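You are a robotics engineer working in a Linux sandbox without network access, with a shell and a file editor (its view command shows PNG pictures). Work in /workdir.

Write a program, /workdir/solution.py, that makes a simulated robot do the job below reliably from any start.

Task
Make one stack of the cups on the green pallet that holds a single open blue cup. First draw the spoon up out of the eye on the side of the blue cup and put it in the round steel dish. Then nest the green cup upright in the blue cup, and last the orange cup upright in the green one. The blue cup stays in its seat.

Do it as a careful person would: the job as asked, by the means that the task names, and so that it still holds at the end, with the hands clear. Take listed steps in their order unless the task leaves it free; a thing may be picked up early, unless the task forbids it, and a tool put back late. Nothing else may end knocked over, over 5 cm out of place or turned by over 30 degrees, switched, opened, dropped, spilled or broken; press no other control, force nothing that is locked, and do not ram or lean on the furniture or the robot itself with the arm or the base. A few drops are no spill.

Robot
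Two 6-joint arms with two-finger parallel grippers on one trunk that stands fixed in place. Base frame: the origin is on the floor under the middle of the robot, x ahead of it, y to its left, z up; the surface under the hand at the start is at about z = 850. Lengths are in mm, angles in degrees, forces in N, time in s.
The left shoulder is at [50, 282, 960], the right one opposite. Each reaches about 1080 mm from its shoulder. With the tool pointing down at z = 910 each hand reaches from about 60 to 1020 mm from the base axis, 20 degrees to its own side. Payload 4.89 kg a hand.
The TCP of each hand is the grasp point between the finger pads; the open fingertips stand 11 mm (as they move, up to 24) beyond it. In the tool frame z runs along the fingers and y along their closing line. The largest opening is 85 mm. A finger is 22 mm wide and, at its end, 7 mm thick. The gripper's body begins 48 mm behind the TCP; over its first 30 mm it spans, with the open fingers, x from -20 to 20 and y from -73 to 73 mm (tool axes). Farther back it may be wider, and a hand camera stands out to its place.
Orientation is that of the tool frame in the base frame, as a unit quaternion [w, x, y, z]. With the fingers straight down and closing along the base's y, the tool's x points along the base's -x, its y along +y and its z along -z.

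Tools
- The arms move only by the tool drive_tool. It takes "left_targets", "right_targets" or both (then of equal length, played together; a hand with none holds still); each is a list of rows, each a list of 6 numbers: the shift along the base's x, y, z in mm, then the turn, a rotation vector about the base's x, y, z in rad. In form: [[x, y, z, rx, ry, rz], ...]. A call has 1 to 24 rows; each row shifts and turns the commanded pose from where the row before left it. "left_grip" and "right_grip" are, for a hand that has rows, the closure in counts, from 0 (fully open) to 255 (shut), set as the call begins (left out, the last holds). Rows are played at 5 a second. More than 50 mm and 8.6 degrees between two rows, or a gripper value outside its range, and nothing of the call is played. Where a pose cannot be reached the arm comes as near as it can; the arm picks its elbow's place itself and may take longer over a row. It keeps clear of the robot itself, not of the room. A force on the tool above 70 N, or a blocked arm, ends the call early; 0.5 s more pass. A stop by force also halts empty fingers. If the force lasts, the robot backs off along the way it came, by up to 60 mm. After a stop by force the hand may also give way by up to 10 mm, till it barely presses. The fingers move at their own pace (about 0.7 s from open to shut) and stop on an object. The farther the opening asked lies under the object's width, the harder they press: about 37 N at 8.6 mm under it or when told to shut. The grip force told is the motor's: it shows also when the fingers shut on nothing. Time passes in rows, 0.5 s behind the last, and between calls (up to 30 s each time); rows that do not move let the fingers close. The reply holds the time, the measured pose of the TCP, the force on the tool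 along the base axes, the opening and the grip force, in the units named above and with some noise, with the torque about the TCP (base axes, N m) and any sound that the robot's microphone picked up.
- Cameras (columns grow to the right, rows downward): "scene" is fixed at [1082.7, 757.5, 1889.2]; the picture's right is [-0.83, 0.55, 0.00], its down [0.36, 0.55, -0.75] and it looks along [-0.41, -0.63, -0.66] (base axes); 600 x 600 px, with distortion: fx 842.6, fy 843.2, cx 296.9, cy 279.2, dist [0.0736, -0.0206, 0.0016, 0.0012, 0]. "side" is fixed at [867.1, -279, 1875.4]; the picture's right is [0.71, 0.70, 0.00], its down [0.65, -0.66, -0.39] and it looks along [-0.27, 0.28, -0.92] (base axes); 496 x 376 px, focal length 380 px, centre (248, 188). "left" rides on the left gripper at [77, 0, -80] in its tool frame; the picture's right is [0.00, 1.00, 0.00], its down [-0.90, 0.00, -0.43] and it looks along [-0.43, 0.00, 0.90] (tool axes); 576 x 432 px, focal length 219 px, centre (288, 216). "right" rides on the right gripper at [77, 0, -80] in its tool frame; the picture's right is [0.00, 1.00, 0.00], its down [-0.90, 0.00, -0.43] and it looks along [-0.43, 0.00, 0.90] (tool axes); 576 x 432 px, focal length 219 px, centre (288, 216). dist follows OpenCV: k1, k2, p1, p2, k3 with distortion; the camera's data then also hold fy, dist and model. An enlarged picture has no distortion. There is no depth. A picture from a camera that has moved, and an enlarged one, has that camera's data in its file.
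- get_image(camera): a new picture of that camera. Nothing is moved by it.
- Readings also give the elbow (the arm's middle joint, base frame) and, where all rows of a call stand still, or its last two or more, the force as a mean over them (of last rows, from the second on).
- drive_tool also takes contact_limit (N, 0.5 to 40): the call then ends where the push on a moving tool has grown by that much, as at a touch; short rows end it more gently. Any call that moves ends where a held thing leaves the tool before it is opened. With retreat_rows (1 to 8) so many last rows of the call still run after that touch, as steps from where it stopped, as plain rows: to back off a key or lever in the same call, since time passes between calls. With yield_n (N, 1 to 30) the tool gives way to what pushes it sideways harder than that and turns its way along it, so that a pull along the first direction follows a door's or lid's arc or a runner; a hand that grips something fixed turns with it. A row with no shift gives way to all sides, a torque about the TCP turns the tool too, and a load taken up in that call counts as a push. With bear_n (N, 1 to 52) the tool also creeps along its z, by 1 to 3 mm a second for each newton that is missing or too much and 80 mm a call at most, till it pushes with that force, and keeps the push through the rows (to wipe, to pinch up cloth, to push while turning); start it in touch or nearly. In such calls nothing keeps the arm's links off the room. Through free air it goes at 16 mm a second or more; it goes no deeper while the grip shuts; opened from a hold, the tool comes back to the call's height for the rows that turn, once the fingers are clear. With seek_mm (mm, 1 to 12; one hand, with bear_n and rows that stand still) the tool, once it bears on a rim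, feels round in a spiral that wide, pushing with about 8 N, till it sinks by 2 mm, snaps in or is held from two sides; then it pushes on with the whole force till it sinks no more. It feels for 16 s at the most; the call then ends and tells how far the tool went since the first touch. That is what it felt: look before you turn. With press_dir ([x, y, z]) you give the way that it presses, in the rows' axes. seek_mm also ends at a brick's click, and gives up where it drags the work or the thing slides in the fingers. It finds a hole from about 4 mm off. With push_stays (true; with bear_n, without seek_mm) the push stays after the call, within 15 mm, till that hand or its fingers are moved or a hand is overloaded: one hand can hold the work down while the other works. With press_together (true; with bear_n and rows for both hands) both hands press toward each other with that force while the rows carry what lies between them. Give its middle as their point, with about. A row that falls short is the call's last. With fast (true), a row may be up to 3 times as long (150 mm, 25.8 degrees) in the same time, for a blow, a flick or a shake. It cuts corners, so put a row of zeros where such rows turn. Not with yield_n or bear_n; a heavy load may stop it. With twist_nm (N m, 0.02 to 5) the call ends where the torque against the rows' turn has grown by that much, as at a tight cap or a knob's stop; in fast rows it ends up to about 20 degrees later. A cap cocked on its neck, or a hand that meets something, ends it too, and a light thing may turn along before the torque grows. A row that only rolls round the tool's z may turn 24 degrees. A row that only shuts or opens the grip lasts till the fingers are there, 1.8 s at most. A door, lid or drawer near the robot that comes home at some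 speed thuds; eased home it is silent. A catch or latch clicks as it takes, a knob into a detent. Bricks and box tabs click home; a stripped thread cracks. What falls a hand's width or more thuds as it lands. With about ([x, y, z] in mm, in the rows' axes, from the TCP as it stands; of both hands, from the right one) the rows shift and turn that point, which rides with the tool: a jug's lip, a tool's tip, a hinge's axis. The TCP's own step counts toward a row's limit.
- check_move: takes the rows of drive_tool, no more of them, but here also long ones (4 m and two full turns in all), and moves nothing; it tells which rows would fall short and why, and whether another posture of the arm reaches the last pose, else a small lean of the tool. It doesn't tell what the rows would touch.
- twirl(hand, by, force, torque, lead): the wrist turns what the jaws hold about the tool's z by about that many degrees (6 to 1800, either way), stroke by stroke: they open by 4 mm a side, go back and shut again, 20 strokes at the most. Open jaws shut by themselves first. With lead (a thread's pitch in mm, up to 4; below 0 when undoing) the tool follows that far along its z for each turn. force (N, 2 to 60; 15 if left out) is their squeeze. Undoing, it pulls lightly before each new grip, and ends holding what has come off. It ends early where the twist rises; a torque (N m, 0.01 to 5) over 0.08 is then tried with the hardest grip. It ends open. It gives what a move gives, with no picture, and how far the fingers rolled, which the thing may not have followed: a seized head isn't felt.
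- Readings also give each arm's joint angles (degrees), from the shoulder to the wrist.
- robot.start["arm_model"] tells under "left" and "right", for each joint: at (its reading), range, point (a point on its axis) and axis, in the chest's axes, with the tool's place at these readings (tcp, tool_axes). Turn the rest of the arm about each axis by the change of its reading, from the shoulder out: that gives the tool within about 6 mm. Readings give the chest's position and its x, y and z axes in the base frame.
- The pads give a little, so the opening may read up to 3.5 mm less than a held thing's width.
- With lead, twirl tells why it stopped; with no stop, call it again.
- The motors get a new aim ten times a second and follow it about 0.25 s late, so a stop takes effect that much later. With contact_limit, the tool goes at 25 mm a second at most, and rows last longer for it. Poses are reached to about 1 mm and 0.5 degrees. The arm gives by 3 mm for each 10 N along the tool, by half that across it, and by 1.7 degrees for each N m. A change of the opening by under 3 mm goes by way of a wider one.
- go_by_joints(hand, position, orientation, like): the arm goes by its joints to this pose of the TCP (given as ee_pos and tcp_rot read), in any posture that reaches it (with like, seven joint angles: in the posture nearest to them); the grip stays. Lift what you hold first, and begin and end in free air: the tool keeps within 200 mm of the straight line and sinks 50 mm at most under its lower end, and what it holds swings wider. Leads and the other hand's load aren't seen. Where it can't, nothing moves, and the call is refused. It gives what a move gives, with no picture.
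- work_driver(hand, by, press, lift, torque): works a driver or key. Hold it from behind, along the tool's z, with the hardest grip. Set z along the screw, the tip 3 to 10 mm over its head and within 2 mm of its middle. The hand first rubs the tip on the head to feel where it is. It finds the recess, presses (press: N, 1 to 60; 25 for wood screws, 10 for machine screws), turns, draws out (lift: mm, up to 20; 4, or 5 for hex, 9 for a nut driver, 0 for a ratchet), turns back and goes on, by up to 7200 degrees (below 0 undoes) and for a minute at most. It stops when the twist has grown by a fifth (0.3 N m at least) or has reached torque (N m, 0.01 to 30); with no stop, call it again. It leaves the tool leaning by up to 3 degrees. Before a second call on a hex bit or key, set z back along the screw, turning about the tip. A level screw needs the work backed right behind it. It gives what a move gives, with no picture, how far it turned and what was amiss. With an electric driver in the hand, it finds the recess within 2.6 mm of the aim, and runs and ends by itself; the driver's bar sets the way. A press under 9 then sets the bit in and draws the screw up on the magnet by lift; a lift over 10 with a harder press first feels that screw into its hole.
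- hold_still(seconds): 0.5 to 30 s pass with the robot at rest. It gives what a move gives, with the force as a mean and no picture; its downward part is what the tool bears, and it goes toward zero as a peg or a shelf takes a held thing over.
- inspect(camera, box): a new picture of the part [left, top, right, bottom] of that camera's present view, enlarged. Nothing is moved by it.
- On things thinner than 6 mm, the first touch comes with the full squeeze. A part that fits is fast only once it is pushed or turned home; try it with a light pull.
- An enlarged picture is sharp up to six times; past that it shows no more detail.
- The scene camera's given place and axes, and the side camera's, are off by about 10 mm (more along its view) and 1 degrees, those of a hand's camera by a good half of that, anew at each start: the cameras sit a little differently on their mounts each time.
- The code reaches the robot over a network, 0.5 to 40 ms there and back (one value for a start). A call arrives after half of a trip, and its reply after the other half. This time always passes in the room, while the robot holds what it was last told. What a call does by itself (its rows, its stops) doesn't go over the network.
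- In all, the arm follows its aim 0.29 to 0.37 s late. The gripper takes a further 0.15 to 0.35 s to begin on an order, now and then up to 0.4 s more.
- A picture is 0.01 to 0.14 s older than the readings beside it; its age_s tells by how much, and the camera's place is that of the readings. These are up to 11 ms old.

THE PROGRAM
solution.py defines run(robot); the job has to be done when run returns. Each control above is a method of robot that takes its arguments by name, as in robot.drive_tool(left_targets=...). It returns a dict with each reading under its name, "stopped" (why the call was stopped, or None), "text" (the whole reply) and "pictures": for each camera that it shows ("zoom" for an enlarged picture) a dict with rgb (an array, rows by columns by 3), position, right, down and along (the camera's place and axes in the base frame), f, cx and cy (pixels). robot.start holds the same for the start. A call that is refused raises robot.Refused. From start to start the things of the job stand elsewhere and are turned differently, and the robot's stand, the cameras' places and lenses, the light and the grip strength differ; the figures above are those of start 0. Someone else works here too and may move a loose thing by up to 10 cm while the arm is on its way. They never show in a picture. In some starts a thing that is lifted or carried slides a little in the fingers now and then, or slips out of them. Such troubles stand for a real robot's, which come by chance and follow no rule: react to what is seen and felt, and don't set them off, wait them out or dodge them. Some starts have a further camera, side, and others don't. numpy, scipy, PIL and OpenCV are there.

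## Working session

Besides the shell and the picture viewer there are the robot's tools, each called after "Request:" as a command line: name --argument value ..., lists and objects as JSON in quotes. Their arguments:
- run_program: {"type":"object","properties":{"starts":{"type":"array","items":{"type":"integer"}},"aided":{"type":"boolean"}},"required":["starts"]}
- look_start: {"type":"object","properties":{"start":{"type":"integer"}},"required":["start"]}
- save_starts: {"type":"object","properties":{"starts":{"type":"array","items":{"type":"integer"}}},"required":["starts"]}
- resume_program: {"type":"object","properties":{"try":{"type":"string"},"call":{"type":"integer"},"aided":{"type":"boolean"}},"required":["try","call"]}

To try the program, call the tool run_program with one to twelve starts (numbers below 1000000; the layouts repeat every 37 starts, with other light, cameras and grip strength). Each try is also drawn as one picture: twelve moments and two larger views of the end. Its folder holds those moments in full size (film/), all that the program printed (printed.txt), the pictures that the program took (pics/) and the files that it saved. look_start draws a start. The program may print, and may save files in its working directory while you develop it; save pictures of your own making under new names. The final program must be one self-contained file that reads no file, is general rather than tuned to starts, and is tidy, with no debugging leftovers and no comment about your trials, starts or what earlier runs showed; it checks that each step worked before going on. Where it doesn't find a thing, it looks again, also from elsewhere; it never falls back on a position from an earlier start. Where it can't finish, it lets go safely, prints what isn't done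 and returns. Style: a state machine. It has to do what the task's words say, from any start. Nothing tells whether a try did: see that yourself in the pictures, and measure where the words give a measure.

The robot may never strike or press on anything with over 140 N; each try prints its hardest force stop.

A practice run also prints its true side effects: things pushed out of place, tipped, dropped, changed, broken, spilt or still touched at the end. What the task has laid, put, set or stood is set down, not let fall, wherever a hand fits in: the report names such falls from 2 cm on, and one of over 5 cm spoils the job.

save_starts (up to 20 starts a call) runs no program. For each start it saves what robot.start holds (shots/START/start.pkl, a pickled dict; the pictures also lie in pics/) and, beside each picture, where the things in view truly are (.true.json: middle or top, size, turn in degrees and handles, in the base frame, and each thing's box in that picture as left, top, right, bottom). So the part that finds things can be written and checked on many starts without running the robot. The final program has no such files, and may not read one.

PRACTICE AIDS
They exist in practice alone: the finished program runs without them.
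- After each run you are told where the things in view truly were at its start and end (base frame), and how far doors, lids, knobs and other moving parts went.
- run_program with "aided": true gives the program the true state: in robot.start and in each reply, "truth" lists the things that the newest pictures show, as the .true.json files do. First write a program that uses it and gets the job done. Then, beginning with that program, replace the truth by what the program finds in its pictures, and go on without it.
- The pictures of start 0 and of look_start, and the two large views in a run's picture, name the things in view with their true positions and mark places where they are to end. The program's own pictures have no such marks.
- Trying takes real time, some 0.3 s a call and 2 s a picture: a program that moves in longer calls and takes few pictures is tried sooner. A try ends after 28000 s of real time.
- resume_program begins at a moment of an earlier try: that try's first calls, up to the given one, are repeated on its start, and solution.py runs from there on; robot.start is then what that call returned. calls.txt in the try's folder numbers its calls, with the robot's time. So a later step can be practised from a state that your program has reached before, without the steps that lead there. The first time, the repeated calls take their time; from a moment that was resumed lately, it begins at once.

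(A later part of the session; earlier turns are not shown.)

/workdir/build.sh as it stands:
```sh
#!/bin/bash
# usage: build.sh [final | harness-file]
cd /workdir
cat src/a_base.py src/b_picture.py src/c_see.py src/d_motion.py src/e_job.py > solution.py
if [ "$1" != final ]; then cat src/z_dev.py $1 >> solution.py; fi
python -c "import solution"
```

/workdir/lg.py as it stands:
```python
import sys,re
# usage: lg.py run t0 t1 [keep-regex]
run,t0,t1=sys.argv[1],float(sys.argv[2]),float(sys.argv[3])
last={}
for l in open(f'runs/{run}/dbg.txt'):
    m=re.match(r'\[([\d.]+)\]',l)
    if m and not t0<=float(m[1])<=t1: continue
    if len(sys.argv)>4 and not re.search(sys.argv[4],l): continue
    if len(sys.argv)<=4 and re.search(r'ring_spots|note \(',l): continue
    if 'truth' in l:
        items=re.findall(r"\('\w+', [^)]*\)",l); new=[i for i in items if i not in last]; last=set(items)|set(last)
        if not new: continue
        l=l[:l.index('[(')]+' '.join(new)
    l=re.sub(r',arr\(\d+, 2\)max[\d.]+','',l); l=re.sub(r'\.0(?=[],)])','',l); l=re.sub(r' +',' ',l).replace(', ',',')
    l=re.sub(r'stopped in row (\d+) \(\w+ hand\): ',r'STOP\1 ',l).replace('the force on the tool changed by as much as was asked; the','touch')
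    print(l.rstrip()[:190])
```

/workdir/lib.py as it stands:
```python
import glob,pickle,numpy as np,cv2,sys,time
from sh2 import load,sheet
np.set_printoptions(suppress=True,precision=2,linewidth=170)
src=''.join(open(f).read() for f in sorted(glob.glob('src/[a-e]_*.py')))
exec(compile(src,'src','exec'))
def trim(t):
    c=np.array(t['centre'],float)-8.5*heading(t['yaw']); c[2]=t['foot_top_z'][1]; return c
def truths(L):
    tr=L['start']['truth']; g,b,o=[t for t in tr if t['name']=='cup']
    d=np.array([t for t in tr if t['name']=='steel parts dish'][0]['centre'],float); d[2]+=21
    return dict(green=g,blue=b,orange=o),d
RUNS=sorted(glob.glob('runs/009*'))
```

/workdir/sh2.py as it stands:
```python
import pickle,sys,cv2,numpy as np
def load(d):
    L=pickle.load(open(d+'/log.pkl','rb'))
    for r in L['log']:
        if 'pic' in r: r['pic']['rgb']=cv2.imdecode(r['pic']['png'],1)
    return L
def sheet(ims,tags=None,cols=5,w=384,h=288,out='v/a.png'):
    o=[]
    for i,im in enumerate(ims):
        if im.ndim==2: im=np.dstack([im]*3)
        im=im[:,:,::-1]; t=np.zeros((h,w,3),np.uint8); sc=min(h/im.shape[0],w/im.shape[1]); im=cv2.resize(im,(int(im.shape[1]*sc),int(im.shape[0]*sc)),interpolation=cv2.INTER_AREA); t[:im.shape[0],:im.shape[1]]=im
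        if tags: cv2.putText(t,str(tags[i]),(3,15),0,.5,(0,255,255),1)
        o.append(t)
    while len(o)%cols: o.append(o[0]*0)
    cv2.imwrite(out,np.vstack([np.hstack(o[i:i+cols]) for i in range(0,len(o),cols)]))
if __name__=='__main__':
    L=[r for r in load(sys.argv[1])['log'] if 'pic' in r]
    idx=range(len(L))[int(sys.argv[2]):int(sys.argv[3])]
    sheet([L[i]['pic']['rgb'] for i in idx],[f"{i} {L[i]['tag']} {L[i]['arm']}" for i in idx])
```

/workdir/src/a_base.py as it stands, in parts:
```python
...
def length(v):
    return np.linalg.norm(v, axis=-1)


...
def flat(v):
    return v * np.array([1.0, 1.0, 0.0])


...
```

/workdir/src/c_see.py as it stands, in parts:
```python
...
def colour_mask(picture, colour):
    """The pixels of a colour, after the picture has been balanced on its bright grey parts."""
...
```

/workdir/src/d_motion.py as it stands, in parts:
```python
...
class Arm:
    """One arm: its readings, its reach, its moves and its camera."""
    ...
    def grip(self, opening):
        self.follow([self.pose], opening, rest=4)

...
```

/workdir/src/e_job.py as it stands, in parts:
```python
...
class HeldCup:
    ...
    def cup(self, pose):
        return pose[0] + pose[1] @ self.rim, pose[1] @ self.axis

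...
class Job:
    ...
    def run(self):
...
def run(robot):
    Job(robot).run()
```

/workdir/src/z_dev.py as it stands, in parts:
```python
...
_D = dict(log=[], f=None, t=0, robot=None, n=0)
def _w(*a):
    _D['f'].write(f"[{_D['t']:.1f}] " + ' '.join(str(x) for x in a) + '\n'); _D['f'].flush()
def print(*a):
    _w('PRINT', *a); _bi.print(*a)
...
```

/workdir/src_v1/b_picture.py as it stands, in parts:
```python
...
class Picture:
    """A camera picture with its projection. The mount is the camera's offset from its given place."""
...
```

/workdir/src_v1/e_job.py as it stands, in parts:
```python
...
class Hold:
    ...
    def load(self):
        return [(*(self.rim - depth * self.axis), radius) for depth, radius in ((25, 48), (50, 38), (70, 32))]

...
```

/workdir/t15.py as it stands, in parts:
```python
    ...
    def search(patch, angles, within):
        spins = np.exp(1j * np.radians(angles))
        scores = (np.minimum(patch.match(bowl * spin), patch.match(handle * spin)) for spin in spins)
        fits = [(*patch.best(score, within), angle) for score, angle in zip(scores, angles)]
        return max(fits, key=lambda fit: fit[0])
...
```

Request:
run_program --starts '[148,149,150,151,152,153,154,155,156,157,158,159]' --aided true

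```text
start 148: the program ran to its end; ended at 200 s after 141 calls; force stops 0; side effects: none; picture: runs/030_start148/film.png
truly, at the start (base frame, mm): coffee spoon middle [858.0, 43.0, 942.0], turned -24.0 degrees; steel parts dish middle [657.0, -259.0, 871.0], turned 36.0 degrees; cup middle [764.0, -48.0, 898.0], turned -177.0 degrees; cup middle [866.0, 82.0, 925.0], turned -100.0 degrees; cup middle [502.0, 243.0, 898.0], turned -79.0 degrees; puzzle tray middle [670.0, 420.0, 856.0], turned -88.0 degrees
truly, at the end (base frame, mm): coffee spoon middle [652.0, -262.0, 867.0], turned 88.0 degrees; steel parts dish middle [657.0, -259.0, 871.0], turned 36.0 degrees; cup middle [860.0, 87.0, 949.0], turned -147.0 degrees; cup middle [865.0, 84.0, 925.0], turned -101.0 degrees; cup middle [868.0, 84.0, 972.0], turned -79.0 degrees
truly, parts that move: lid stopper turns from 0 (shut) to 80 (open) degrees: 0 at the start, 0 to 0 on the way, 0 at the end
Done: the spoon is in the dish and the cups are stacked.

start 149: the program ran to its end; ended at 185 s after 135 calls; force stops 0; side effects: none; picture: runs/030_start149/film.png
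truly, at the start (base frame, mm): coffee spoon middle [844.0, -140.0, 942.0], turned -24.0 degrees; steel parts dish middle [845.0, -337.0, 871.0], turned -13.0 degrees; cup middle [497.0, -266.0, 898.0], turned 24.0 degrees; cup middle [852.0, -101.0, 925.0], turned -100.0 degrees; cup middle [598.0, 174.0, 898.0], turned -150.0 degrees
truly, at the end (base frame, mm): coffee spoon middle [841.0, -339.0, 867.0], turned 106.0 degrees; steel parts dish middle [845.0, -337.0, 871.0], turned -13.0 degrees; cup middle [860.0, -88.0, 950.0], turned 19.0 degrees; cup middle [850.0, -99.0, 925.0], turned -99.0 degrees; cup middle [845.0, -86.0, 975.0], turned 145.0 degrees
truly, parts that move: lid stopper turns from 0 (shut) to 80 (open) degrees: 0 at the start, 0 to 0 on the way, 0 at the end
pinch_cup: the orange cup is not as it was seen
Done: the spoon is in the dish and the cups are stacked.

start 150: the program ran to its end; ended at 233 s after 167 calls; force stops 0; side effects: none; picture: runs/030_start150/film.png
truly, at the start (base frame, mm): coffee spoon middle [894.0, -115.0, 942.0], turned -24.0 degrees; steel parts dish middle [603.0, -447.0, 871.0], turned 171.0 degrees; cup middle [483.0, -157.0, 898.0], turned 172.0 degrees; cup middle [902.0, -76.0, 925.0], turned -100.0 degrees; cup middle [444.0, -6.0, 898.0], turned -116.0 degrees
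truly, at the end (base frame, mm): coffee spoon middle [603.0, -451.0, 867.0], turned 76.0 degrees; steel parts dish middle [603.0, -447.0, 871.0], turned 171.0 degrees; cup middle [897.0, -61.0, 949.0], turned 148.0 degrees; cup middle [902.0, -74.0, 925.0], turned -100.0 degrees; cup middle [902.0, -74.0, 972.0], turned -101.0 degrees
pinch_cup: the load has slipped out of the fingers
Done: the spoon is in the dish and the cups are stacked.

start 151: the program ran to its end; ended at 198 s after 141 calls; force stops 0; side effects: none; picture: runs/030_start151/film.png
truly, at the start (base frame, mm): coffee spoon middle [679.0, -7.0, 942.0], turned -24.0 degrees; steel parts dish middle [446.0, -271.0, 871.0], turned -67.0 degrees; cup middle [362.0, 17.0, 898.0], turned -21.0 degrees; cup middle [687.0, 32.0, 925.0], turned -100.0 degrees; cup middle [412.0, 367.0, 898.0], turned 112.0 degrees; puzzle tray middle [570.0, 370.0, 856.0], turned -88.0 degrees
truly, at the end (base frame, mm): coffee spoon middle [444.0, -274.0, 867.0], turned 90.0 degrees; steel parts dish middle [446.0, -271.0, 871.0], turned -67.0 degrees; cup middle [694.0, 38.0, 950.0], turned -26.0 degrees; cup middle [684.0, 33.0, 925.0], turned -101.0 degrees; cup middle [679.0, 38.0, 975.0], turned -154.0 degrees; cup lid middle [469.0, 703.0, 860.0], turned 110.0 degrees
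truly, parts that move: lid stopper turns from 0 (shut) to 80 (open) degrees: 0 at the start, 0 to 0 on the way, 0 at the end
Done: the spoon is in the dish and the cups are stacked.

start 152: the program ran to its end; ended at 191 s after 137 calls; force stops 0; side effects: none; picture: runs/030_start152/film.png
truly, at the start (base frame, mm): coffee spoon middle [794.0, 31.0, 942.0], turned -24.0 degrees; steel parts dish middle [460.0, -295.0, 871.0], turned -53.0 degrees; cup middle [455.0, -20.0, 898.0], turned 75.0 degrees; cup middle [802.0, 70.0, 925.0], turned -100.0 degrees; cup middle [495.0, 180.0, 898.0], turned 146.0 degrees
truly, at the end (base frame, mm): coffee spoon middle [457.0, -295.0, 867.0], turned 92.0 degrees; steel parts dish middle [460.0, -295.0, 871.0], turned -53.0 degrees; cup middle [808.0, 87.0, 951.0], turned 68.0 degrees; cup middle [803.0, 71.0, 925.0], turned -102.0 degrees; cup middle [803.0, 88.0, 976.0], turned 100.0 degrees; cup pallet middle [600.0, -605.0, 875.0], turned -90.0 degrees
Done: the spoon is in the dish and the cups are stacked.

start 153: the program ran to its end; ended at 191 s after 138 calls; force stops 0; side effects: none; picture: runs/030_start153/film.png
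truly, at the start (base frame, mm): coffee spoon middle [844.0, -58.0, 942.0], turned -24.0 degrees; steel parts dish middle [707.0, -340.0, 871.0], turned 59.0 degrees; cup middle [479.0, -256.0, 898.0], turned 92.0 degrees; cup middle [852.0, -19.0, 925.0], turned -100.0 degrees; cup middle [471.0, 2.0, 898.0], turned -154.0 degrees
truly, at the end (base frame, mm): coffee spoon middle [703.0, -339.0, 867.0], turned 77.0 degrees; steel parts dish middle [707.0, -340.0, 871.0], turned 59.0 degrees; cup middle [851.0, -2.0, 951.0], turned 112.0 degrees; cup middle [852.0, -18.0, 925.0], turned -101.0 degrees; cup middle [846.0, -6.0, 974.0], turned 154.0 degrees
pinch_cup: the green cup is not as it was seen
Done: the spoon is in the dish and the cups are stacked.

start 154: the program ran to its end; ended at 166 s after 121 calls; force stops 0; side effects: none; picture: runs/030_start154/film.png
truly, at the start (base frame, mm): coffee spoon middle [746.0, 43.0, 942.0], turned -24.0 degrees; steel parts dish middle [460.0, -255.0, 871.0], turned 30.0 degrees; cup middle [461.0, -36.0, 898.0], turned 111.0 degrees; cup middle [754.0, 82.0, 925.0], turned -100.0 degrees; cup middle [414.0, 182.0, 898.0], turned -172.0 degrees; L-shaped puzzle piece middle [700.0, -364.0, 853.0], turned -172.0 degrees
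truly, at the end (base frame, mm): coffee spoon middle [455.0, -256.0, 867.0], turned 91.0 degrees; steel parts dish middle [460.0, -255.0, 871.0], turned 30.0 degrees; cup middle [752.0, 99.0, 950.0], turned 117.0 degrees; cup middle [755.0, 83.0, 925.0], turned -100.0 degrees; cup middle [749.0, 95.0, 975.0], turned 153.0 degrees
Done: the spoon is in the dish and the cups are stacked.

start 155: the program ran to its end; ended at 172 s after 122 calls; force stops 0; side effects: none; picture: runs/030_start155/film.png
truly, at the start (base frame, mm): coffee spoon middle [844.0, -100.0, 942.0], turned -24.0 degrees; steel parts dish middle [550.0, -366.0, 871.0], turned -37.0 degrees; cup middle [617.0, -149.0, 898.0], turned 75.0 degrees; cup middle [852.0, -61.0, 925.0], turned -100.0 degrees; cup middle [396.0, -8.0, 898.0], turned 16.0 degrees
truly, at the end (base frame, mm): coffee spoon middle [551.0, -368.0, 867.0], turned 90.0 degrees; steel parts dish middle [550.0, -366.0, 871.0], turned -37.0 degrees; cup middle [857.0, -44.0, 950.0], turned 67.0 degrees; cup middle [852.0, -60.0, 925.0], turned -103.0 degrees; cup middle [862.0, -51.0, 976.0], turned 8.0 degrees
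Done: the spoon is in the dish and the cups are stacked.

start 156: the program ran to its end; ended at 159 s after 120 calls; force stops 0; side effects: none; picture: runs/030_start156/film.png
truly, at the start (base frame, mm): coffee spoon middle [673.0, -6.0, 943.0], turned -97.0 degrees; steel parts dish middle [523.0, -446.0, 871.0], turned 94.0 degrees; cup middle [625.0, -187.0, 898.0], turned 126.0 degrees; cup middle [680.0, 32.0, 925.0], turned -100.0 degrees; cup middle [389.0, 173.0, 898.0], turned 36.0 degrees; L-shaped puzzle piece middle [626.0, -414.0, 853.0], turned -172.0 degrees
truly, at the end (base frame, mm): coffee spoon middle [519.0, -446.0, 867.0], turned 74.0 degrees; steel parts dish middle [523.0, -446.0, 871.0], turned 94.0 degrees; cup middle [677.0, 50.0, 949.0], turned 124.0 degrees; cup middle [680.0, 34.0, 925.0], turned -101.0 degrees; cup middle [689.0, 40.0, 973.0], turned -17.0 degrees; cup lid middle [519.0, 703.0, 860.0], turned 110.0 degrees
truly, parts that move: lid stopper turns from 0 (shut) to 80 (open) degrees: 0 at the start, 0 to 0 on the way, 0 at the end
Done: the spoon is in the dish and the cups are stacked.

start 157: the program ran to its end; ended at 196 s after 139 calls; force stops 0; side effects: none; picture: runs/030_start157/film.png
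truly, at the start (base frame, mm): coffee spoon middle [773.0, 43.0, 942.0], turned -24.0 degrees; steel parts dish middle [625.0, -227.0, 871.0], turned 176.0 degrees; cup middle [450.0, 26.0, 898.0], turned -38.0 degrees; cup middle [781.0, 82.0, 925.0], turned -100.0 degrees; cup middle [451.0, 197.0, 898.0], turned 55.0 degrees
truly, at the end (base frame, mm): coffee spoon middle [623.0, -228.0, 867.0], turned 90.0 degrees; steel parts dish middle [625.0, -227.0, 871.0], turned 176.0 degrees; cup middle [789.0, 84.0, 950.0], turned -41.0 degrees; cup middle [781.0, 82.0, 925.0], turned -101.0 degrees; cup middle [788.0, 97.0, 974.0], turned 52.0 degrees; lid stopper middle [528.0, 735.0, 872.0], turned to 0.0 degrees (shut 0.0, open 80.0)
truly, parts that move: lid stopper turns from 0 (shut) to 80 (open) degrees: 0 at the start, 0 to 0 on the way, 0 at the end
Done: the spoon is in the dish and the cups are stacked.

start 158: the program ran to its end; ended at 245 s after 166 calls; force stops 0; side effects: none; picture: runs/030_start158/film.png
truly, at the start (base frame, mm): coffee spoon middle [844.0, 75.0, 942.0], turned -24.0 degrees; steel parts dish middle [804.0, -42.0, 873.0], turned 7.0 degrees; cup middle [375.0, 105.0, 898.0], turned 81.0 degrees; cup middle [852.0, 114.0, 925.0], turned -100.0 degrees; cup middle [543.0, 190.0, 898.0], turned 47.0 degrees; puzzle tray middle [620.0, 370.0, 856.0], turned -88.0 degrees
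truly, at the end (base frame, mm): coffee spoon middle [800.0, -44.0, 869.0], turned 138.0 degrees; steel parts dish middle [804.0, -42.0, 873.0], turned 7.0 degrees; cup middle [862.0, 128.0, 950.0], turned 28.0 degrees; cup middle [853.0, 116.0, 925.0], turned -100.0 degrees; cup middle [861.0, 129.0, 974.0], turned 34.0 degrees; lid stopper middle [529.0, 685.0, 872.0], turned to 0.0 degrees (shut 0.0, open 80.0); cup lid middle [519.0, 703.0, 860.0], turned 110.0 degrees
truly, parts that move: lid stopper turns from 0 (shut) to 80 (open) degrees: 0 at the start, 0 to 0 on the way, 0 at the end; rail carriage slides from 0 (shut) to 300 (open) mm: 0 at the start, 0 to 0 on the way, 0 at the end; air regulator knob turns from 0 (shut) to 180 (open) degrees: 180 at the start, 180 to 180 on the way, 180 at the end
pinch_cup: the green cup is not as it was seen
Done: the spoon is in the dish and the cups are stacked.

start 159: the program ran to its end; ended at 161 s after 121 calls; force stops 0; side effects: none; picture: runs/030_start159/film.png
truly, at the start (base frame, mm): coffee spoon middle [842.0, -94.0, 943.0], turned -38.0 degrees; steel parts dish middle [626.0, -303.0, 871.0], turned -160.0 degrees; cup middle [701.0, -67.0, 898.0], turned 93.0 degrees; cup middle [849.0, -56.0, 926.0], turned -100.0 degrees; cup middle [638.0, 166.0, 898.0], turned 165.0 degrees
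truly, at the end (base frame, mm): coffee spoon middle [623.0, -302.0, 867.0], turned 88.0 degrees; steel parts dish middle [626.0, -303.0, 871.0], turned -160.0 degrees; cup middle [850.0, -38.0, 949.0], turned 102.0 degrees; cup middle [850.0, -55.0, 926.0], turned -100.0 degrees; cup middle [845.0, -42.0, 973.0], turned 148.0 degrees
truly, parts that move: lid stopper turns from 0 (shut) to 80 (open) degrees: 0 at the start, 0 to 0 on the way, 0 at the end
Done: the spoon is in the dish and the cups are stacked.
```

```bash
cd /workdir; n=$(grep -n "slipped" runs/030_start150/dbg.txt | cut -d: -f1); sed -n "$((n-9)),$((n))p" runs/030_start150/dbg.txt | grep -v truth | cut -c1-190; cat > h_drop2.py <<'E'


# dev harness: open the fingers once per cup on the last stretch of its carry
def _harness(job):
    rng = np.random.default_rng(int(abs(job.robot.start['pictures']['scene']['position'][0] * 1e4)))
    todo = {'green', 'orange'}
    inner = Arm.follow
    def follow(s, P, *a, **k):
        name = job.colour if _D['state'] == 'nest_cup' else None
        if job.held and name in todo and len(P) > 4:
            todo.discard(name)
            far = rng.uniform(20, 130)
            d = [length(flat(job.held.cup(p)[0] - 95 * job.held.cup(p)[1] - job.top)) for p in P]
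            cut = max(1, next((i for i, x in enumerate(d) if x < far), len(P) - 1)); _w('FORCED DROP', name, cut, len(P), 'from stack', round(d[cut]))
            inner(s, P[:cut + 1], rest=0)
            inner(s, P[cut:cut + 2], s.opening + 7, rest=2)
            s.grip(0)
            return False
        return inner(s, P, *a, **k)
    Arm.follow = follow
    try: job.run()
    finally: Arm.follow = inner
E
./build.sh h_drop2.py
```

```text
[143.8]     plan 3 of 49 open 26 (549.00,-1)
[143.8]    find_mouth (pic32,[448.3, 2.2, 946.2]) -> (0.89,[448.2, 2.2, 945.7],[0.0, 0.0, 1.0],arr(80, 2)max353.28)
[146.0]     go right [404.0, -5.0, 983.0] n 7 err [-1.1, 0.0, -0.0] post [468.0, 7.0, 118.0] w 25.5 0.1  
[146.0]    find_mouth (pic33,[448.3, 2.2, 946.2]) -> (0.84,[448.4, 2.2, 946.1],[0.0, 0.0, 1.0],arr(76, 2)max338.79)
[148.8]     go right [410.0, -4.0, 942.0] n 10 err [-0.0, 0.5, -0.4] post [454.0, 7.0, 118.0] w 25.5 0.1  
[150.9]     go right [410.0, -3.0, 941.0] n 1 err [0.1, 0.1, 0.2] post [454.0, 7.0, 118.0] w 4.2 38.9  
[152.3]     go right [410.0, -3.0, 970.0] n 5 err [0.4, 0.3, -0.2] post [469.0, 7.0, 118.0] w 7.3 0.3  
[152.3] PRINT pinch_cup: the load has slipped out of the fingers
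```

Request:
run_program --starts '[160,161,162,163,164,165,166,167]' --aided true

```text
start 160: the program ran to its end; ended at 537 s after 401 calls; force stops 0; side effects: cup tipped; picture: runs/031_start160/film.png
truly, at the start (base frame, mm): coffee spoon middle [794.0, -104.0, 942.0], turned -24.0 degrees; steel parts dish middle [726.0, -320.0, 871.0], turned -177.0 degrees; cup middle [539.0, -124.0, 898.0], turned 76.0 degrees; cup middle [802.0, -65.0, 925.0], turned -100.0 degrees; cup middle [416.0, 181.0, 898.0], turned 32.0 degrees
truly, at the end (base frame, mm): coffee spoon middle [725.0, -321.0, 867.0], turned 87.0 degrees; steel parts dish middle [726.0, -320.0, 871.0], turned -177.0 degrees; cup middle [813.0, -55.0, 951.0], turned 6.0 degrees; cup middle [804.0, -65.0, 925.0], turned -96.0 degrees; cup middle [592.0, 29.0, 898.0], turned 158.0 degrees
truly, parts that move: lid stopper turns from 0 (shut) to 80 (open) degrees: 0 at the start, 0 to 0 on the way, 0 at the end
pinch_cup: the green cup is not as it was seen
nest_cup: the load has slipped out of the fingers
nest_cup: the load has slipped out of the fingers
raise_cup: no arm can take hold of the lying orange cup
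raise_cup: no arm can take hold of the lying orange cup
raise_cup: no arm can take hold of the lying orange cup
raise_cup: no arm can take hold of the lying orange cup
raise_cup: no arm can take hold of the lying orange cup
raise_cup: no arm can take hold of the lying orange cup
raise_cup: no arm can take hold of the lying orange cup
Not done: the orange cup is not nested.

start 161: the program ran to its end; ended at 578 s after 384 calls; force stops 0; side effects: none; picture: runs/031_start161/film.png
truly, at the start (base frame, mm): coffee spoon middle [852.0, -7.0, 942.0], turned -24.0 degrees; steel parts dish middle [438.0, -319.0, 871.0], turned 41.0 degrees; cup middle [464.0, -82.0, 898.0], turned 48.0 degrees; cup middle [860.0, 32.0, 925.0], turned -100.0 degrees; cup middle [488.0, 275.0, 898.0], turned -169.0 degrees; puzzle tray middle [670.0, 370.0, 856.0], turned -88.0 degrees
truly, at the end (base frame, mm): coffee spoon middle [434.0, -319.0, 867.0], turned 96.0 degrees; steel parts dish middle [438.0, -319.0, 871.0], turned 41.0 degrees; cup middle [867.0, 47.0, 951.0], turned 44.0 degrees; cup middle [861.0, 34.0, 926.0], turned -95.0 degrees; cup middle [488.0, 275.0, 898.0], turned -169.0 degrees
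nest_cup: the right hand did not get where it was sent
find_cup: the rim of the stack is not seen from enough sides
find_cup: the rim of the stack is not seen from enough sides
find_cup: the rim of the stack is not seen from enough sides
find_cup: the rim of the stack is not seen from enough sides
find_cup: the rim of the stack is not seen from enough sides
find_cup: the rim of the stack is not seen from enough sides
find_cup: the rim of the stack is not seen from enough sides
Not done: the orange cup is not nested.

start 162: the program ran to its end; ended at 333 s after 235 calls; force stops 0; side effects: none; picture: runs/031_start162/film.png
truly, at the start (base frame, mm): coffee spoon middle [794.0, -82.0, 942.0], turned -24.0 degrees; steel parts dish middle [426.0, -337.0, 871.0], turned 38.0 degrees; cup middle [741.0, -208.0, 898.0], turned -41.0 degrees; cup middle [802.0, -43.0, 925.0], turned -100.0 degrees; cup middle [640.0, 95.0, 898.0], turned -73.0 degrees
truly, at the end (base frame, mm): coffee spoon middle [425.0, -339.0, 867.0], turned 91.0 degrees; steel parts dish middle [426.0, -337.0, 871.0], turned 38.0 degrees; cup middle [811.0, -38.0, 949.0], turned -37.0 degrees; cup middle [802.0, -41.0, 925.0], turned -103.0 degrees; cup middle [809.0, -40.0, 974.0], turned -50.0 degrees; lid stopper middle [479.0, 685.0, 872.0], turned to 0.0 degrees (shut 0.0, open 80.0); cup lid middle [469.0, 703.0, 860.0], turned 110.0 degrees
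truly, parts that move: lid stopper turns from 0 (shut) to 80 (open) degrees: 0 at the start, 0 to 0 on the way, 0 at the end
nest_cup: the load has slipped out of the fingers
nest_cup: the load has slipped out of the fingers
Done: the spoon is in the dish and the cups are stacked.

start 163: the program ran to its end; ended at 379 s after 273 calls; force stops 0; side effects: none; picture: runs/031_start163/film.png
truly, at the start (base frame, mm): coffee spoon middle [658.0, 43.0, 942.0], turned -24.0 degrees; steel parts dish middle [347.0, -299.0, 871.0], turned 57.0 degrees; cup middle [287.0, -52.0, 898.0], turned 57.0 degrees; cup middle [666.0, 82.0, 925.0], turned -100.0 degrees; cup middle [326.0, 151.0, 898.0], turned -17.0 degrees; cup pallet middle [724.0, 144.0, 875.0], turned -90.0 degrees; puzzle tray middle [570.0, 420.0, 856.0], turned -88.0 degrees
truly, at the end (base frame, mm): coffee spoon middle [348.0, -305.0, 867.0], turned 92.0 degrees; steel parts dish middle [347.0, -301.0, 871.0], turned 57.0 degrees; cup middle [675.0, 94.0, 949.0], turned 12.0 degrees; cup middle [665.0, 84.0, 925.0], turned -100.0 degrees; cup middle [666.0, 100.0, 973.0], turned 97.0 degrees
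truly, parts that move: lid stopper turns from 0 (shut) to 80 (open) degrees: 0 at the start, 0 to 0 on the way, 0 at the end
pinch_cup: the green cup is not as it was seen
nest_cup: the load has slipped out of the fingers
nest_cup: the load has slipped out of the fingers
Done: the spoon is in the dish and the cups are stacked.

start 164: the program ran to its end; ended at 441 s after 317 calls; force stops 0; side effects: none; picture: runs/031_start164/film.png
truly, at the start (base frame, mm): coffee spoon middle [741.0, -7.0, 942.0], turned -24.0 degrees; steel parts dish middle [515.0, -302.0, 871.0], turned -143.0 degrees; cup middle [472.0, -3.0, 898.0], turned 165.0 degrees; cup middle [749.0, 32.0, 925.0], turned -100.0 degrees; cup middle [338.0, 173.0, 898.0], turned 158.0 degrees; puzzle tray middle [620.0, 370.0, 856.0], turned -88.0 degrees; cup pallet middle [807.0, 94.0, 875.0], turned -90.0 degrees
truly, at the end (base frame, mm): coffee spoon middle [515.0, -303.0, 867.0], turned 92.0 degrees; steel parts dish middle [515.0, -302.0, 871.0], turned -143.0 degrees; cup middle [756.0, 48.0, 949.0], turned 59.0 degrees; cup middle [751.0, 32.0, 925.0], turned -99.0 degrees; cup middle [755.0, 48.0, 974.0], turned 68.0 degrees; lid stopper middle [529.0, 685.0, 872.0], turned to 0.0 degrees (shut 0.0, open 80.0); cup lid middle [519.0, 703.0, 860.0], turned 110.0 degrees
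truly, parts that move: lid stopper turns from 0 (shut) to 80 (open) degrees: 0 at the start, 0 to 0 on the way, 0 at the end
pinch_cup: the green cup is not as it was seen
find_cup: what is seen does not have the shape of the green cup
nest_cup: the load has slipped out of the fingers
nest_cup: the load has slipped out of the fingers
Done: the spoon is in the dish and the cups are stacked.

start 165: the program ran to its end; ended at 435 s after 295 calls; force stops 0; side effects: none; picture: runs/031_start165/film.png
truly, at the start (base frame, mm): coffee spoon middle [784.0, 93.0, 942.0], turned -24.0 degrees; steel parts dish middle [459.0, -274.0, 871.0], turned 13.0 degrees; cup middle [661.0, 69.0, 898.0], turned -168.0 degrees; cup middle [792.0, 132.0, 925.0], turned -100.0 degrees; cup middle [332.0, 164.0, 898.0], turned -175.0 degrees; L-shaped puzzle piece middle [738.0, -314.0, 853.0], turned -172.0 degrees; puzzle tile middle [774.0, -359.0, 853.0], turned -84.0 degrees
truly, at the end (base frame, mm): coffee spoon middle [458.0, -275.0, 867.0], turned 88.0 degrees; steel parts dish middle [459.0, -274.0, 871.0], turned 13.0 degrees; cup middle [790.0, 134.0, 949.0], turned -106.0 degrees; cup middle [790.0, 134.0, 925.0], turned -106.0 degrees; cup middle [795.0, 150.0, 972.0], turned 75.0 degrees
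nest_cup: the load has slipped out of the fingers
pinch_cup: the green cup is not as it was seen
nest_cup: the load has slipped out of the fingers
Done: the spoon is in the dish and the cups are stacked.

start 166: the program ran to its end; ended at 384 s after 285 calls; force stops 0; side effects: cup tipped; cup tipped; cup was pushed out of place; picture: runs/031_start166/film.png
truly, at the start (base frame, mm): coffee spoon middle [794.0, -83.0, 942.0], turned -24.0 degrees; steel parts dish middle [665.0, -340.0, 871.0], turned -47.0 degrees; cup middle [497.0, -307.0, 898.0], turned 95.0 degrees; cup middle [802.0, -44.0, 925.0], turned -100.0 degrees; cup middle [431.0, 35.0, 898.0], turned -164.0 degrees
truly, at the end (base frame, mm): coffee spoon middle [659.0, -340.0, 867.0], turned 92.0 degrees; steel parts dish middle [665.0, -340.0, 871.0], turned -47.0 degrees; cup middle [839.0, 9.0, 923.0], turned 106.0 degrees; cup middle [828.0, -15.0, 934.0], turned -54.0 degrees; cup middle [431.0, 35.0, 898.0], turned -164.0 degrees
nest_cup: the load has slipped out of the fingers
check_stack: the top of the stack is not seen
check_stack: the top of the stack is not seen
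check_stack: the top of the stack is not seen
check_stack: the top of the stack is not seen
check_stack: the top of the stack is not seen
check_stack: the top of the stack is not seen
check_stack: the top of the stack is not seen
Not done: the green cup is not nested; the orange cup is not nested.

start 167: the program ran to its end; ended at 425 s after 304 calls; force stops 0; side effects: cup tipped; cup tipped; cup was pushed out of place; picture: runs/031_start167/film.png
truly, at the start (base frame, mm): coffee spoon middle [844.0, -137.0, 942.0], turned -24.0 degrees; steel parts dish middle [476.0, -381.0, 871.0], turned -92.0 degrees; cup middle [507.0, -162.0, 898.0], turned -49.0 degrees; cup middle [852.0, -98.0, 925.0], turned -100.0 degrees; cup middle [439.0, -3.0, 898.0], turned -43.0 degrees
truly, at the end (base frame, mm): coffee spoon middle [476.0, -383.0, 867.0], turned 91.0 degrees; steel parts dish middle [476.0, -381.0, 871.0], turned -92.0 degrees; cup middle [962.0, -199.0, 880.0], turned -6.0 degrees; cup middle [876.0, -120.0, 920.0], turned -135.0 degrees; cup middle [439.0, -3.0, 898.0], turned -43.0 degrees; lid stopper middle [528.0, 685.0, 872.0], turned to 0.0 degrees (shut 0.0, open 80.0); cup lid middle [519.0, 704.0, 860.0], turned 110.0 degrees
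truly, parts that move: lid stopper turns from 0 (shut) to 80 (open) degrees: 0 at the start, 0 to 0 on the way, 0 at the end
pinch_cup: the green cup is not as it was seen
nest_cup: the right hand did not get where it was sent
check_stack: the top of the stack is not seen
check_stack: the top of the stack is not seen
check_stack: the top of the stack is not seen
check_stack: the top of the stack is not seen
check_stack: the top of the stack is not seen
check_stack: the top of the stack is not seen
check_stack: the top of the stack is not seen
Not done: the green cup is not nested; the orange cup is not nested.
```

```bash
cd /workdir; grep -h FORCED runs/031_*/dbg.txt | cut -c1-60 | tr '\n' ';'; echo; python lg.py 031_start161 108 215 'FORCED|PRINT|STATE|STOP|find_mouth|truth|note \(blue' | cut -c1-150 | head -36; grep -m2 fit_cup.*orange runs/031_start160/dbg.txt; grep truth runs/031_start160/dbg.txt | tail -1 | cut -c1-300
```

```text
[126.1] FORCED DROP green 12 18 from stack 90;[269.3] FORCED DROP orange 15 20 from stack 76;[115.9] FORCED DROP green 17 20 from stack 24;[107.3] FORCED DROP green 4 11 from stack 101;[208.7] FORCED DROP orange 6 12 from stack 86;[125.9] FORCED DROP green 16 18 from stack 0;[266.0] FORCED DROP orange 12 17 from stack 68;[155.4] FORCED DROP green 6 13 from stack 113;[323.3] FORCED DROP orange 15 20 from stack 68;[142.1] FORCED DROP green 5 9 from stack 91;[305.5] FORCED DROP orange 17 21 from stack 44;[104.3] FORCED DROP green 16 20 from stack 46;[130.6] FORCED DROP green 13 17 from stack 47;
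[109.6] truth 24 ('cof',[434,-319,867],96,174) ('ste',[438,-319,871],41,0) ('cup',[464,-82,898],48,0) ('cup',[860,34,925],-101,0) ('cup',[488,275,898]
[109.6] find_mouth (pic24,[457.7,-87.1,945.3]) -> (0.89,[458.2,-87.1,944.8],[0,0,1])
[115.9] STATE nest_cup
[115.9] FORCED DROP green 17 20 from stack 24
[123.9] PRINT nest_cup: the right hand did not get where it was sent
[123.9] STATE recover
[132.1] STATE survey
[195] STATE check_stack
[208.7] truth 43 ('cup',[867,47,951],44,3) ('cup',[861,34,926],-95,3)
[208.7] find_mouth (pic43,[862.3,42.3,971.7]) -> (0.93,[859.8,38.7,997.6],[-0.03,-0.05,1])
[208.7] note (blue,[859.8,38.7,996.2]) -> None
[208.7] STATE find_cup
[253.5]    fit_cup ((pic53,pic55),orange) -> (0.92,[408.6, 176.4, 945.5],[-0.02, -0.03, 1.0])
[315.5]    fit_cup ((pic67,pic69),orange) -> (0.91,[602.0, 25.0, 848.2],[0.03, -0.0, -1.0])
[530.9]       truth 135 [('cof', [725.0, -321.0, 867.0], 87.0, 174), ('ste', [726.0, -320.0, 871.0], -177.0, 0), ('cup', [813.0, -55.0, 951.0], 6.0, 0), ('cup', [804.0, -65.0, 925.0], -96.0, 0), ('cup', [592.0, 29.0, 898.0], 158.0, 180)]
```

```bash
cd /workdir; python lg.py 031_start161 115 196 'go |PRINT|STATE' | cut -c1-170 | head -24; python lg.py 031_start161 208 260 'PRINT|find_mouth|fit_mount' | cut -c1-150; python lg.py 031_start167 130 150 'go |PRINT|STATE' | cut -c1-170 | head -9; python lg.py 031_start164 90 150 'PRINT|fit_cup|truth|find_mouth' | cut -c1-130
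```

```text
[115.9] go right [426,-108,969] n 5 err [0.3,0.5,-0.9] post [401,8,81] w 5.1 36.0
[115.9] STATE nest_cup
[120.3] go right [796,10,1089] n 18 err [0.5,0.5,-0.7] post [758,16,81] w 5.1 35.8
[121.8] go right [818,17,1088] n 2 err [0.4,-1.5,-0.5] post [774,16,81] w 12.2 0.0
[123.9] go right [819,16,1088] n 1 err [0,0,-0.1] post [774,16,81] w 4.8 35.6
[123.9] PRINT nest_cup: the right hand did not get where it was sent
[123.9] STATE recover
[128.1] go right [819,16,874] n 44 err [-0.4,0,135.5] post [745,16,81] w 4.8 35.6 STOP18 touch
[130] go right [818,16,1010] n 1 err [0.6,0.6,0.1] post [744,16,81] w 19.9 0.0
[132.1] go right [806,9,1058] n 7 err [-0.8,0.9,0.2] post [748,16,81] w 19.9 0.2
[132.1] STATE survey
[135.8] go right [437,-235,1248] n 15 err [-2.4,-1.9,-0] post [531,20,33] w 85.5 0.1
[139.6] go right [462,-368,1273] n 15 err [1.4,2,1.1] post [573,-9,-106] w 85.5 0.1
[143.5] go right [340,-560,1240] n 16 err [0.8,-1,0.2] post [554,-0,-52] w 85.5 0.0
[146.5] go left [437,235,1248] n 11 err [0.8,-1.9,-0.1] post [532,20,-33] w 85.4 0.0
[150.2] go left [462,368,1273] n 15 err [-1.2,0.4,0] post [571,-10,107] w 85.4 0.0
[154.2] go left [698,146,1246] n 11 err [-2.2,0.1,0.3] post [700,15,47] w 85.4 0.0
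[158] go left [607,280,1266] n 15 err [2.8,0.7,0.3] post [771,-27,146] w 85.4 0.1
[163.6] go left [340,560,1240] n 24 err [-0.4,0.6,-0.8] post [552,-0,52] w 85.4 0.0
[167.5] go right [698,-146,1246] n 16 err [1.7,-0.7,-1.4] post [700,15,-47] w 85.5 0.1
[171.2] go right [607,-280,1266] n 15 err [-1.4,2.4,2.3] post [770,-27,-145] w 85.5 0.1
[176.6] go right [375,-30,1244] n 14 err [-1.8,0.1,-1.4] post [561,18,-32] w 85.5 0.0
[181.7] go right [560,-302,1245] n 22 err [-0.7,-1.5,1.7] post [671,-4,99] w 85.5 0.1
[185.9] go right [340,-560,1240] n 17 err [2.1,1.7,-0.4] post [554,-0,-51] w 85.5 0.1
[208.7] find_mouth (pic43,[862.3,42.3,971.7]) -> (0.93,[859.8,38.7,997.6],[-0.03,-0.05,1])
[219.3] find_mouth (pic44,[859.8,38.7,996.2]) -> (0.43,[862.5,40.7,997.7],[0,0,1])
[223.7] find_mouth (pic45,[859.8,38.7,996.2]) -> (0.84,[859,42.2,998.3],[0,0,1])
[228.3] find_mouth (pic46,[859,42.2,998.3]) -> (0.58,[867.6,35.5,992.6],[0,0,1])
[233.9] find_mouth (pic47,[859,42.2,998.3]) -> (0.66,[859.5,34.4,994.3],[0,0,1])
[237.3] find_mouth (pic48,[859,42.2,998.3]) -> (1.00,[858.4,35.8,994.5],[0,0,1])
[237.3] PRINT find_cup: the rim of the stack is not seen from enough sides
[130.6] go right [466,-107,970] n 6 err [-0.9,-0.8,0] post [430,8,96] w 5.4 30.5
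[130.6] STATE nest_cup
[134.2] go right [761,-109,1091] n 14 err [-0.3,1.2,-0.6] post [683,15,82] w 5.4 30.3
[135.7] go right [784,-109,1090] n 2 err [-0.6,0,-0.1] post [700,15,81] w 12.0 0.0
[137.8] go right [783,-109,1090] n 1 err [-0.1,0.1,-0.1] post [700,15,81] w 5.2 30.4
[137.8] PRINT nest_cup: the right hand did not get where it was sent
[137.8] STATE recover
[138.8] go right [783,-109,875] n 44 err [0.4,0.2,212.8] post [700,15,81] w 4.7 30.6 STOP3 touch
[140.7] go right [783,-109,1088] n 1 err [0.5,-1.3,0.8] post [700,15,81] w 20.2 0.1
[93.8] truth 22 ('cof',[515,-303,867],92,174) ('ste',[515,-302,871],-143,0) ('cup',[472,-3,898],165,0) ('cup',[748,34,925],-101,0)
[93.8] find_mouth (pic22,[480,-4.8,944.6]) -> (0.99,[479.9,-4.4,945.5],[0,0,1])
[96.4] truth 23 ('cup',[510,-49,898],171,0)
[96.4] find_mouth (pic23,[479.9,-4.4,945.5]) -> (0.16,[480.9,-9.4,947.9],[0,0,1])
[98] PRINT pinch_cup: the green cup is not as it was seen
[104] fit_cup ((pic25,pic27),green) -> (0.62,[497.8,-64.8,944.2],[-0.25,-0.18,0.95])
[104] find_mouth (pic25,[497.8,-64.8,944.2]) -> (0.34,[514,-65.9,952.8],[-0.25,-0.18,0.95])
[104] find_mouth (pic27,[497.8,-64.8,944.2]) -> (0.28,[503.2,-52.3,947.9],[-0.25,-0.18,0.95])
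[104] PRINT find_cup: what is seen does not have the shape of the green cup
[132.8] find_mouth (pic34,[750.2,43.3,972.6]) -> (1.00,[750.2,43.3,972.4],[0,-0,1])
[138.9] fit_cup ((pic36,pic38),green) -> (0.73,[510.5,-54.7,947.8],[-0.11,-0.05,0.99])
[138.9] find_mouth (pic36,[510.5,-54.7,947.8]) -> (1.00,[518.2,-50.7,945.1],[0,0,1])
[142.9] find_mouth (pic39,[510.5,-54.7,947.8]) -> (0.89,[518.6,-50,945.5],[0,0,1])
[145.9] find_mouth (pic40,[518.6,-50,945.5]) -> (0.91,[518.6,-49.7,945.1],[0,0,1])
[149.1] find_mouth (pic41,[518.6,-50,945.5]) -> (0.90,[518.3,-49.9,945.2],[0,0,1])
```

```bash
cd /workdir; grep fit_cup runs/026_start129/dbg.txt | head -2; python - <<'E'
from lib import *
import re
ims=[]
for run in ('031_start164','026_start129'):
    L=load('runs/'+run)['log']
    m=[re.search(r'fit_cup \(\(pic(\d+),pic(\d+)\),green\) -> \(0.(5|6)',l) for l in open(f'runs/{run}/dbg.txt')]; m=[x for x in m if x][0]
    for i in (m[1],m[2]):
        p=Picture(L[int(i)]['pic']); ims+= [p.rgb, colour_mask(p,'green')*255]
        print(run,i,[ (t['centre']) for t in L[int(i)]['truth'] if t['name']=='cup'])
sheet(ims,cols=4,w=360,h=270)
E
```

```text
[89.9]    fit_cup ((pic18,pic20),green) -> (0.59,[512.9, -300.6, 934.1],[0.16, 0.25, 0.96])
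[103.3]    fit_cup ((pic23,pic25),green) -> (0.67,[498.5, -314.4, 944.8],[0.01, -0.04, 1.0])
031_start164 25 [[510.0, -49.0, 898.0], [748.0, 34.0, 925.0], [338.0, 173.0, 898.0]]
031_start164 27 [[510.0, -49.0, 898.0], [748.0, 34.0, 925.0], [338.0, 173.0, 898.0]]
026_start129 18 [[497.0, -307.0, 898.0], [802.0, -42.0, 925.0], [431.0, 35.0, 898.0]]
026_start129 20 [[497.0, -307.0, 898.0], [802.0, -42.0, 925.0], [431.0, 35.0, 898.0]]
```

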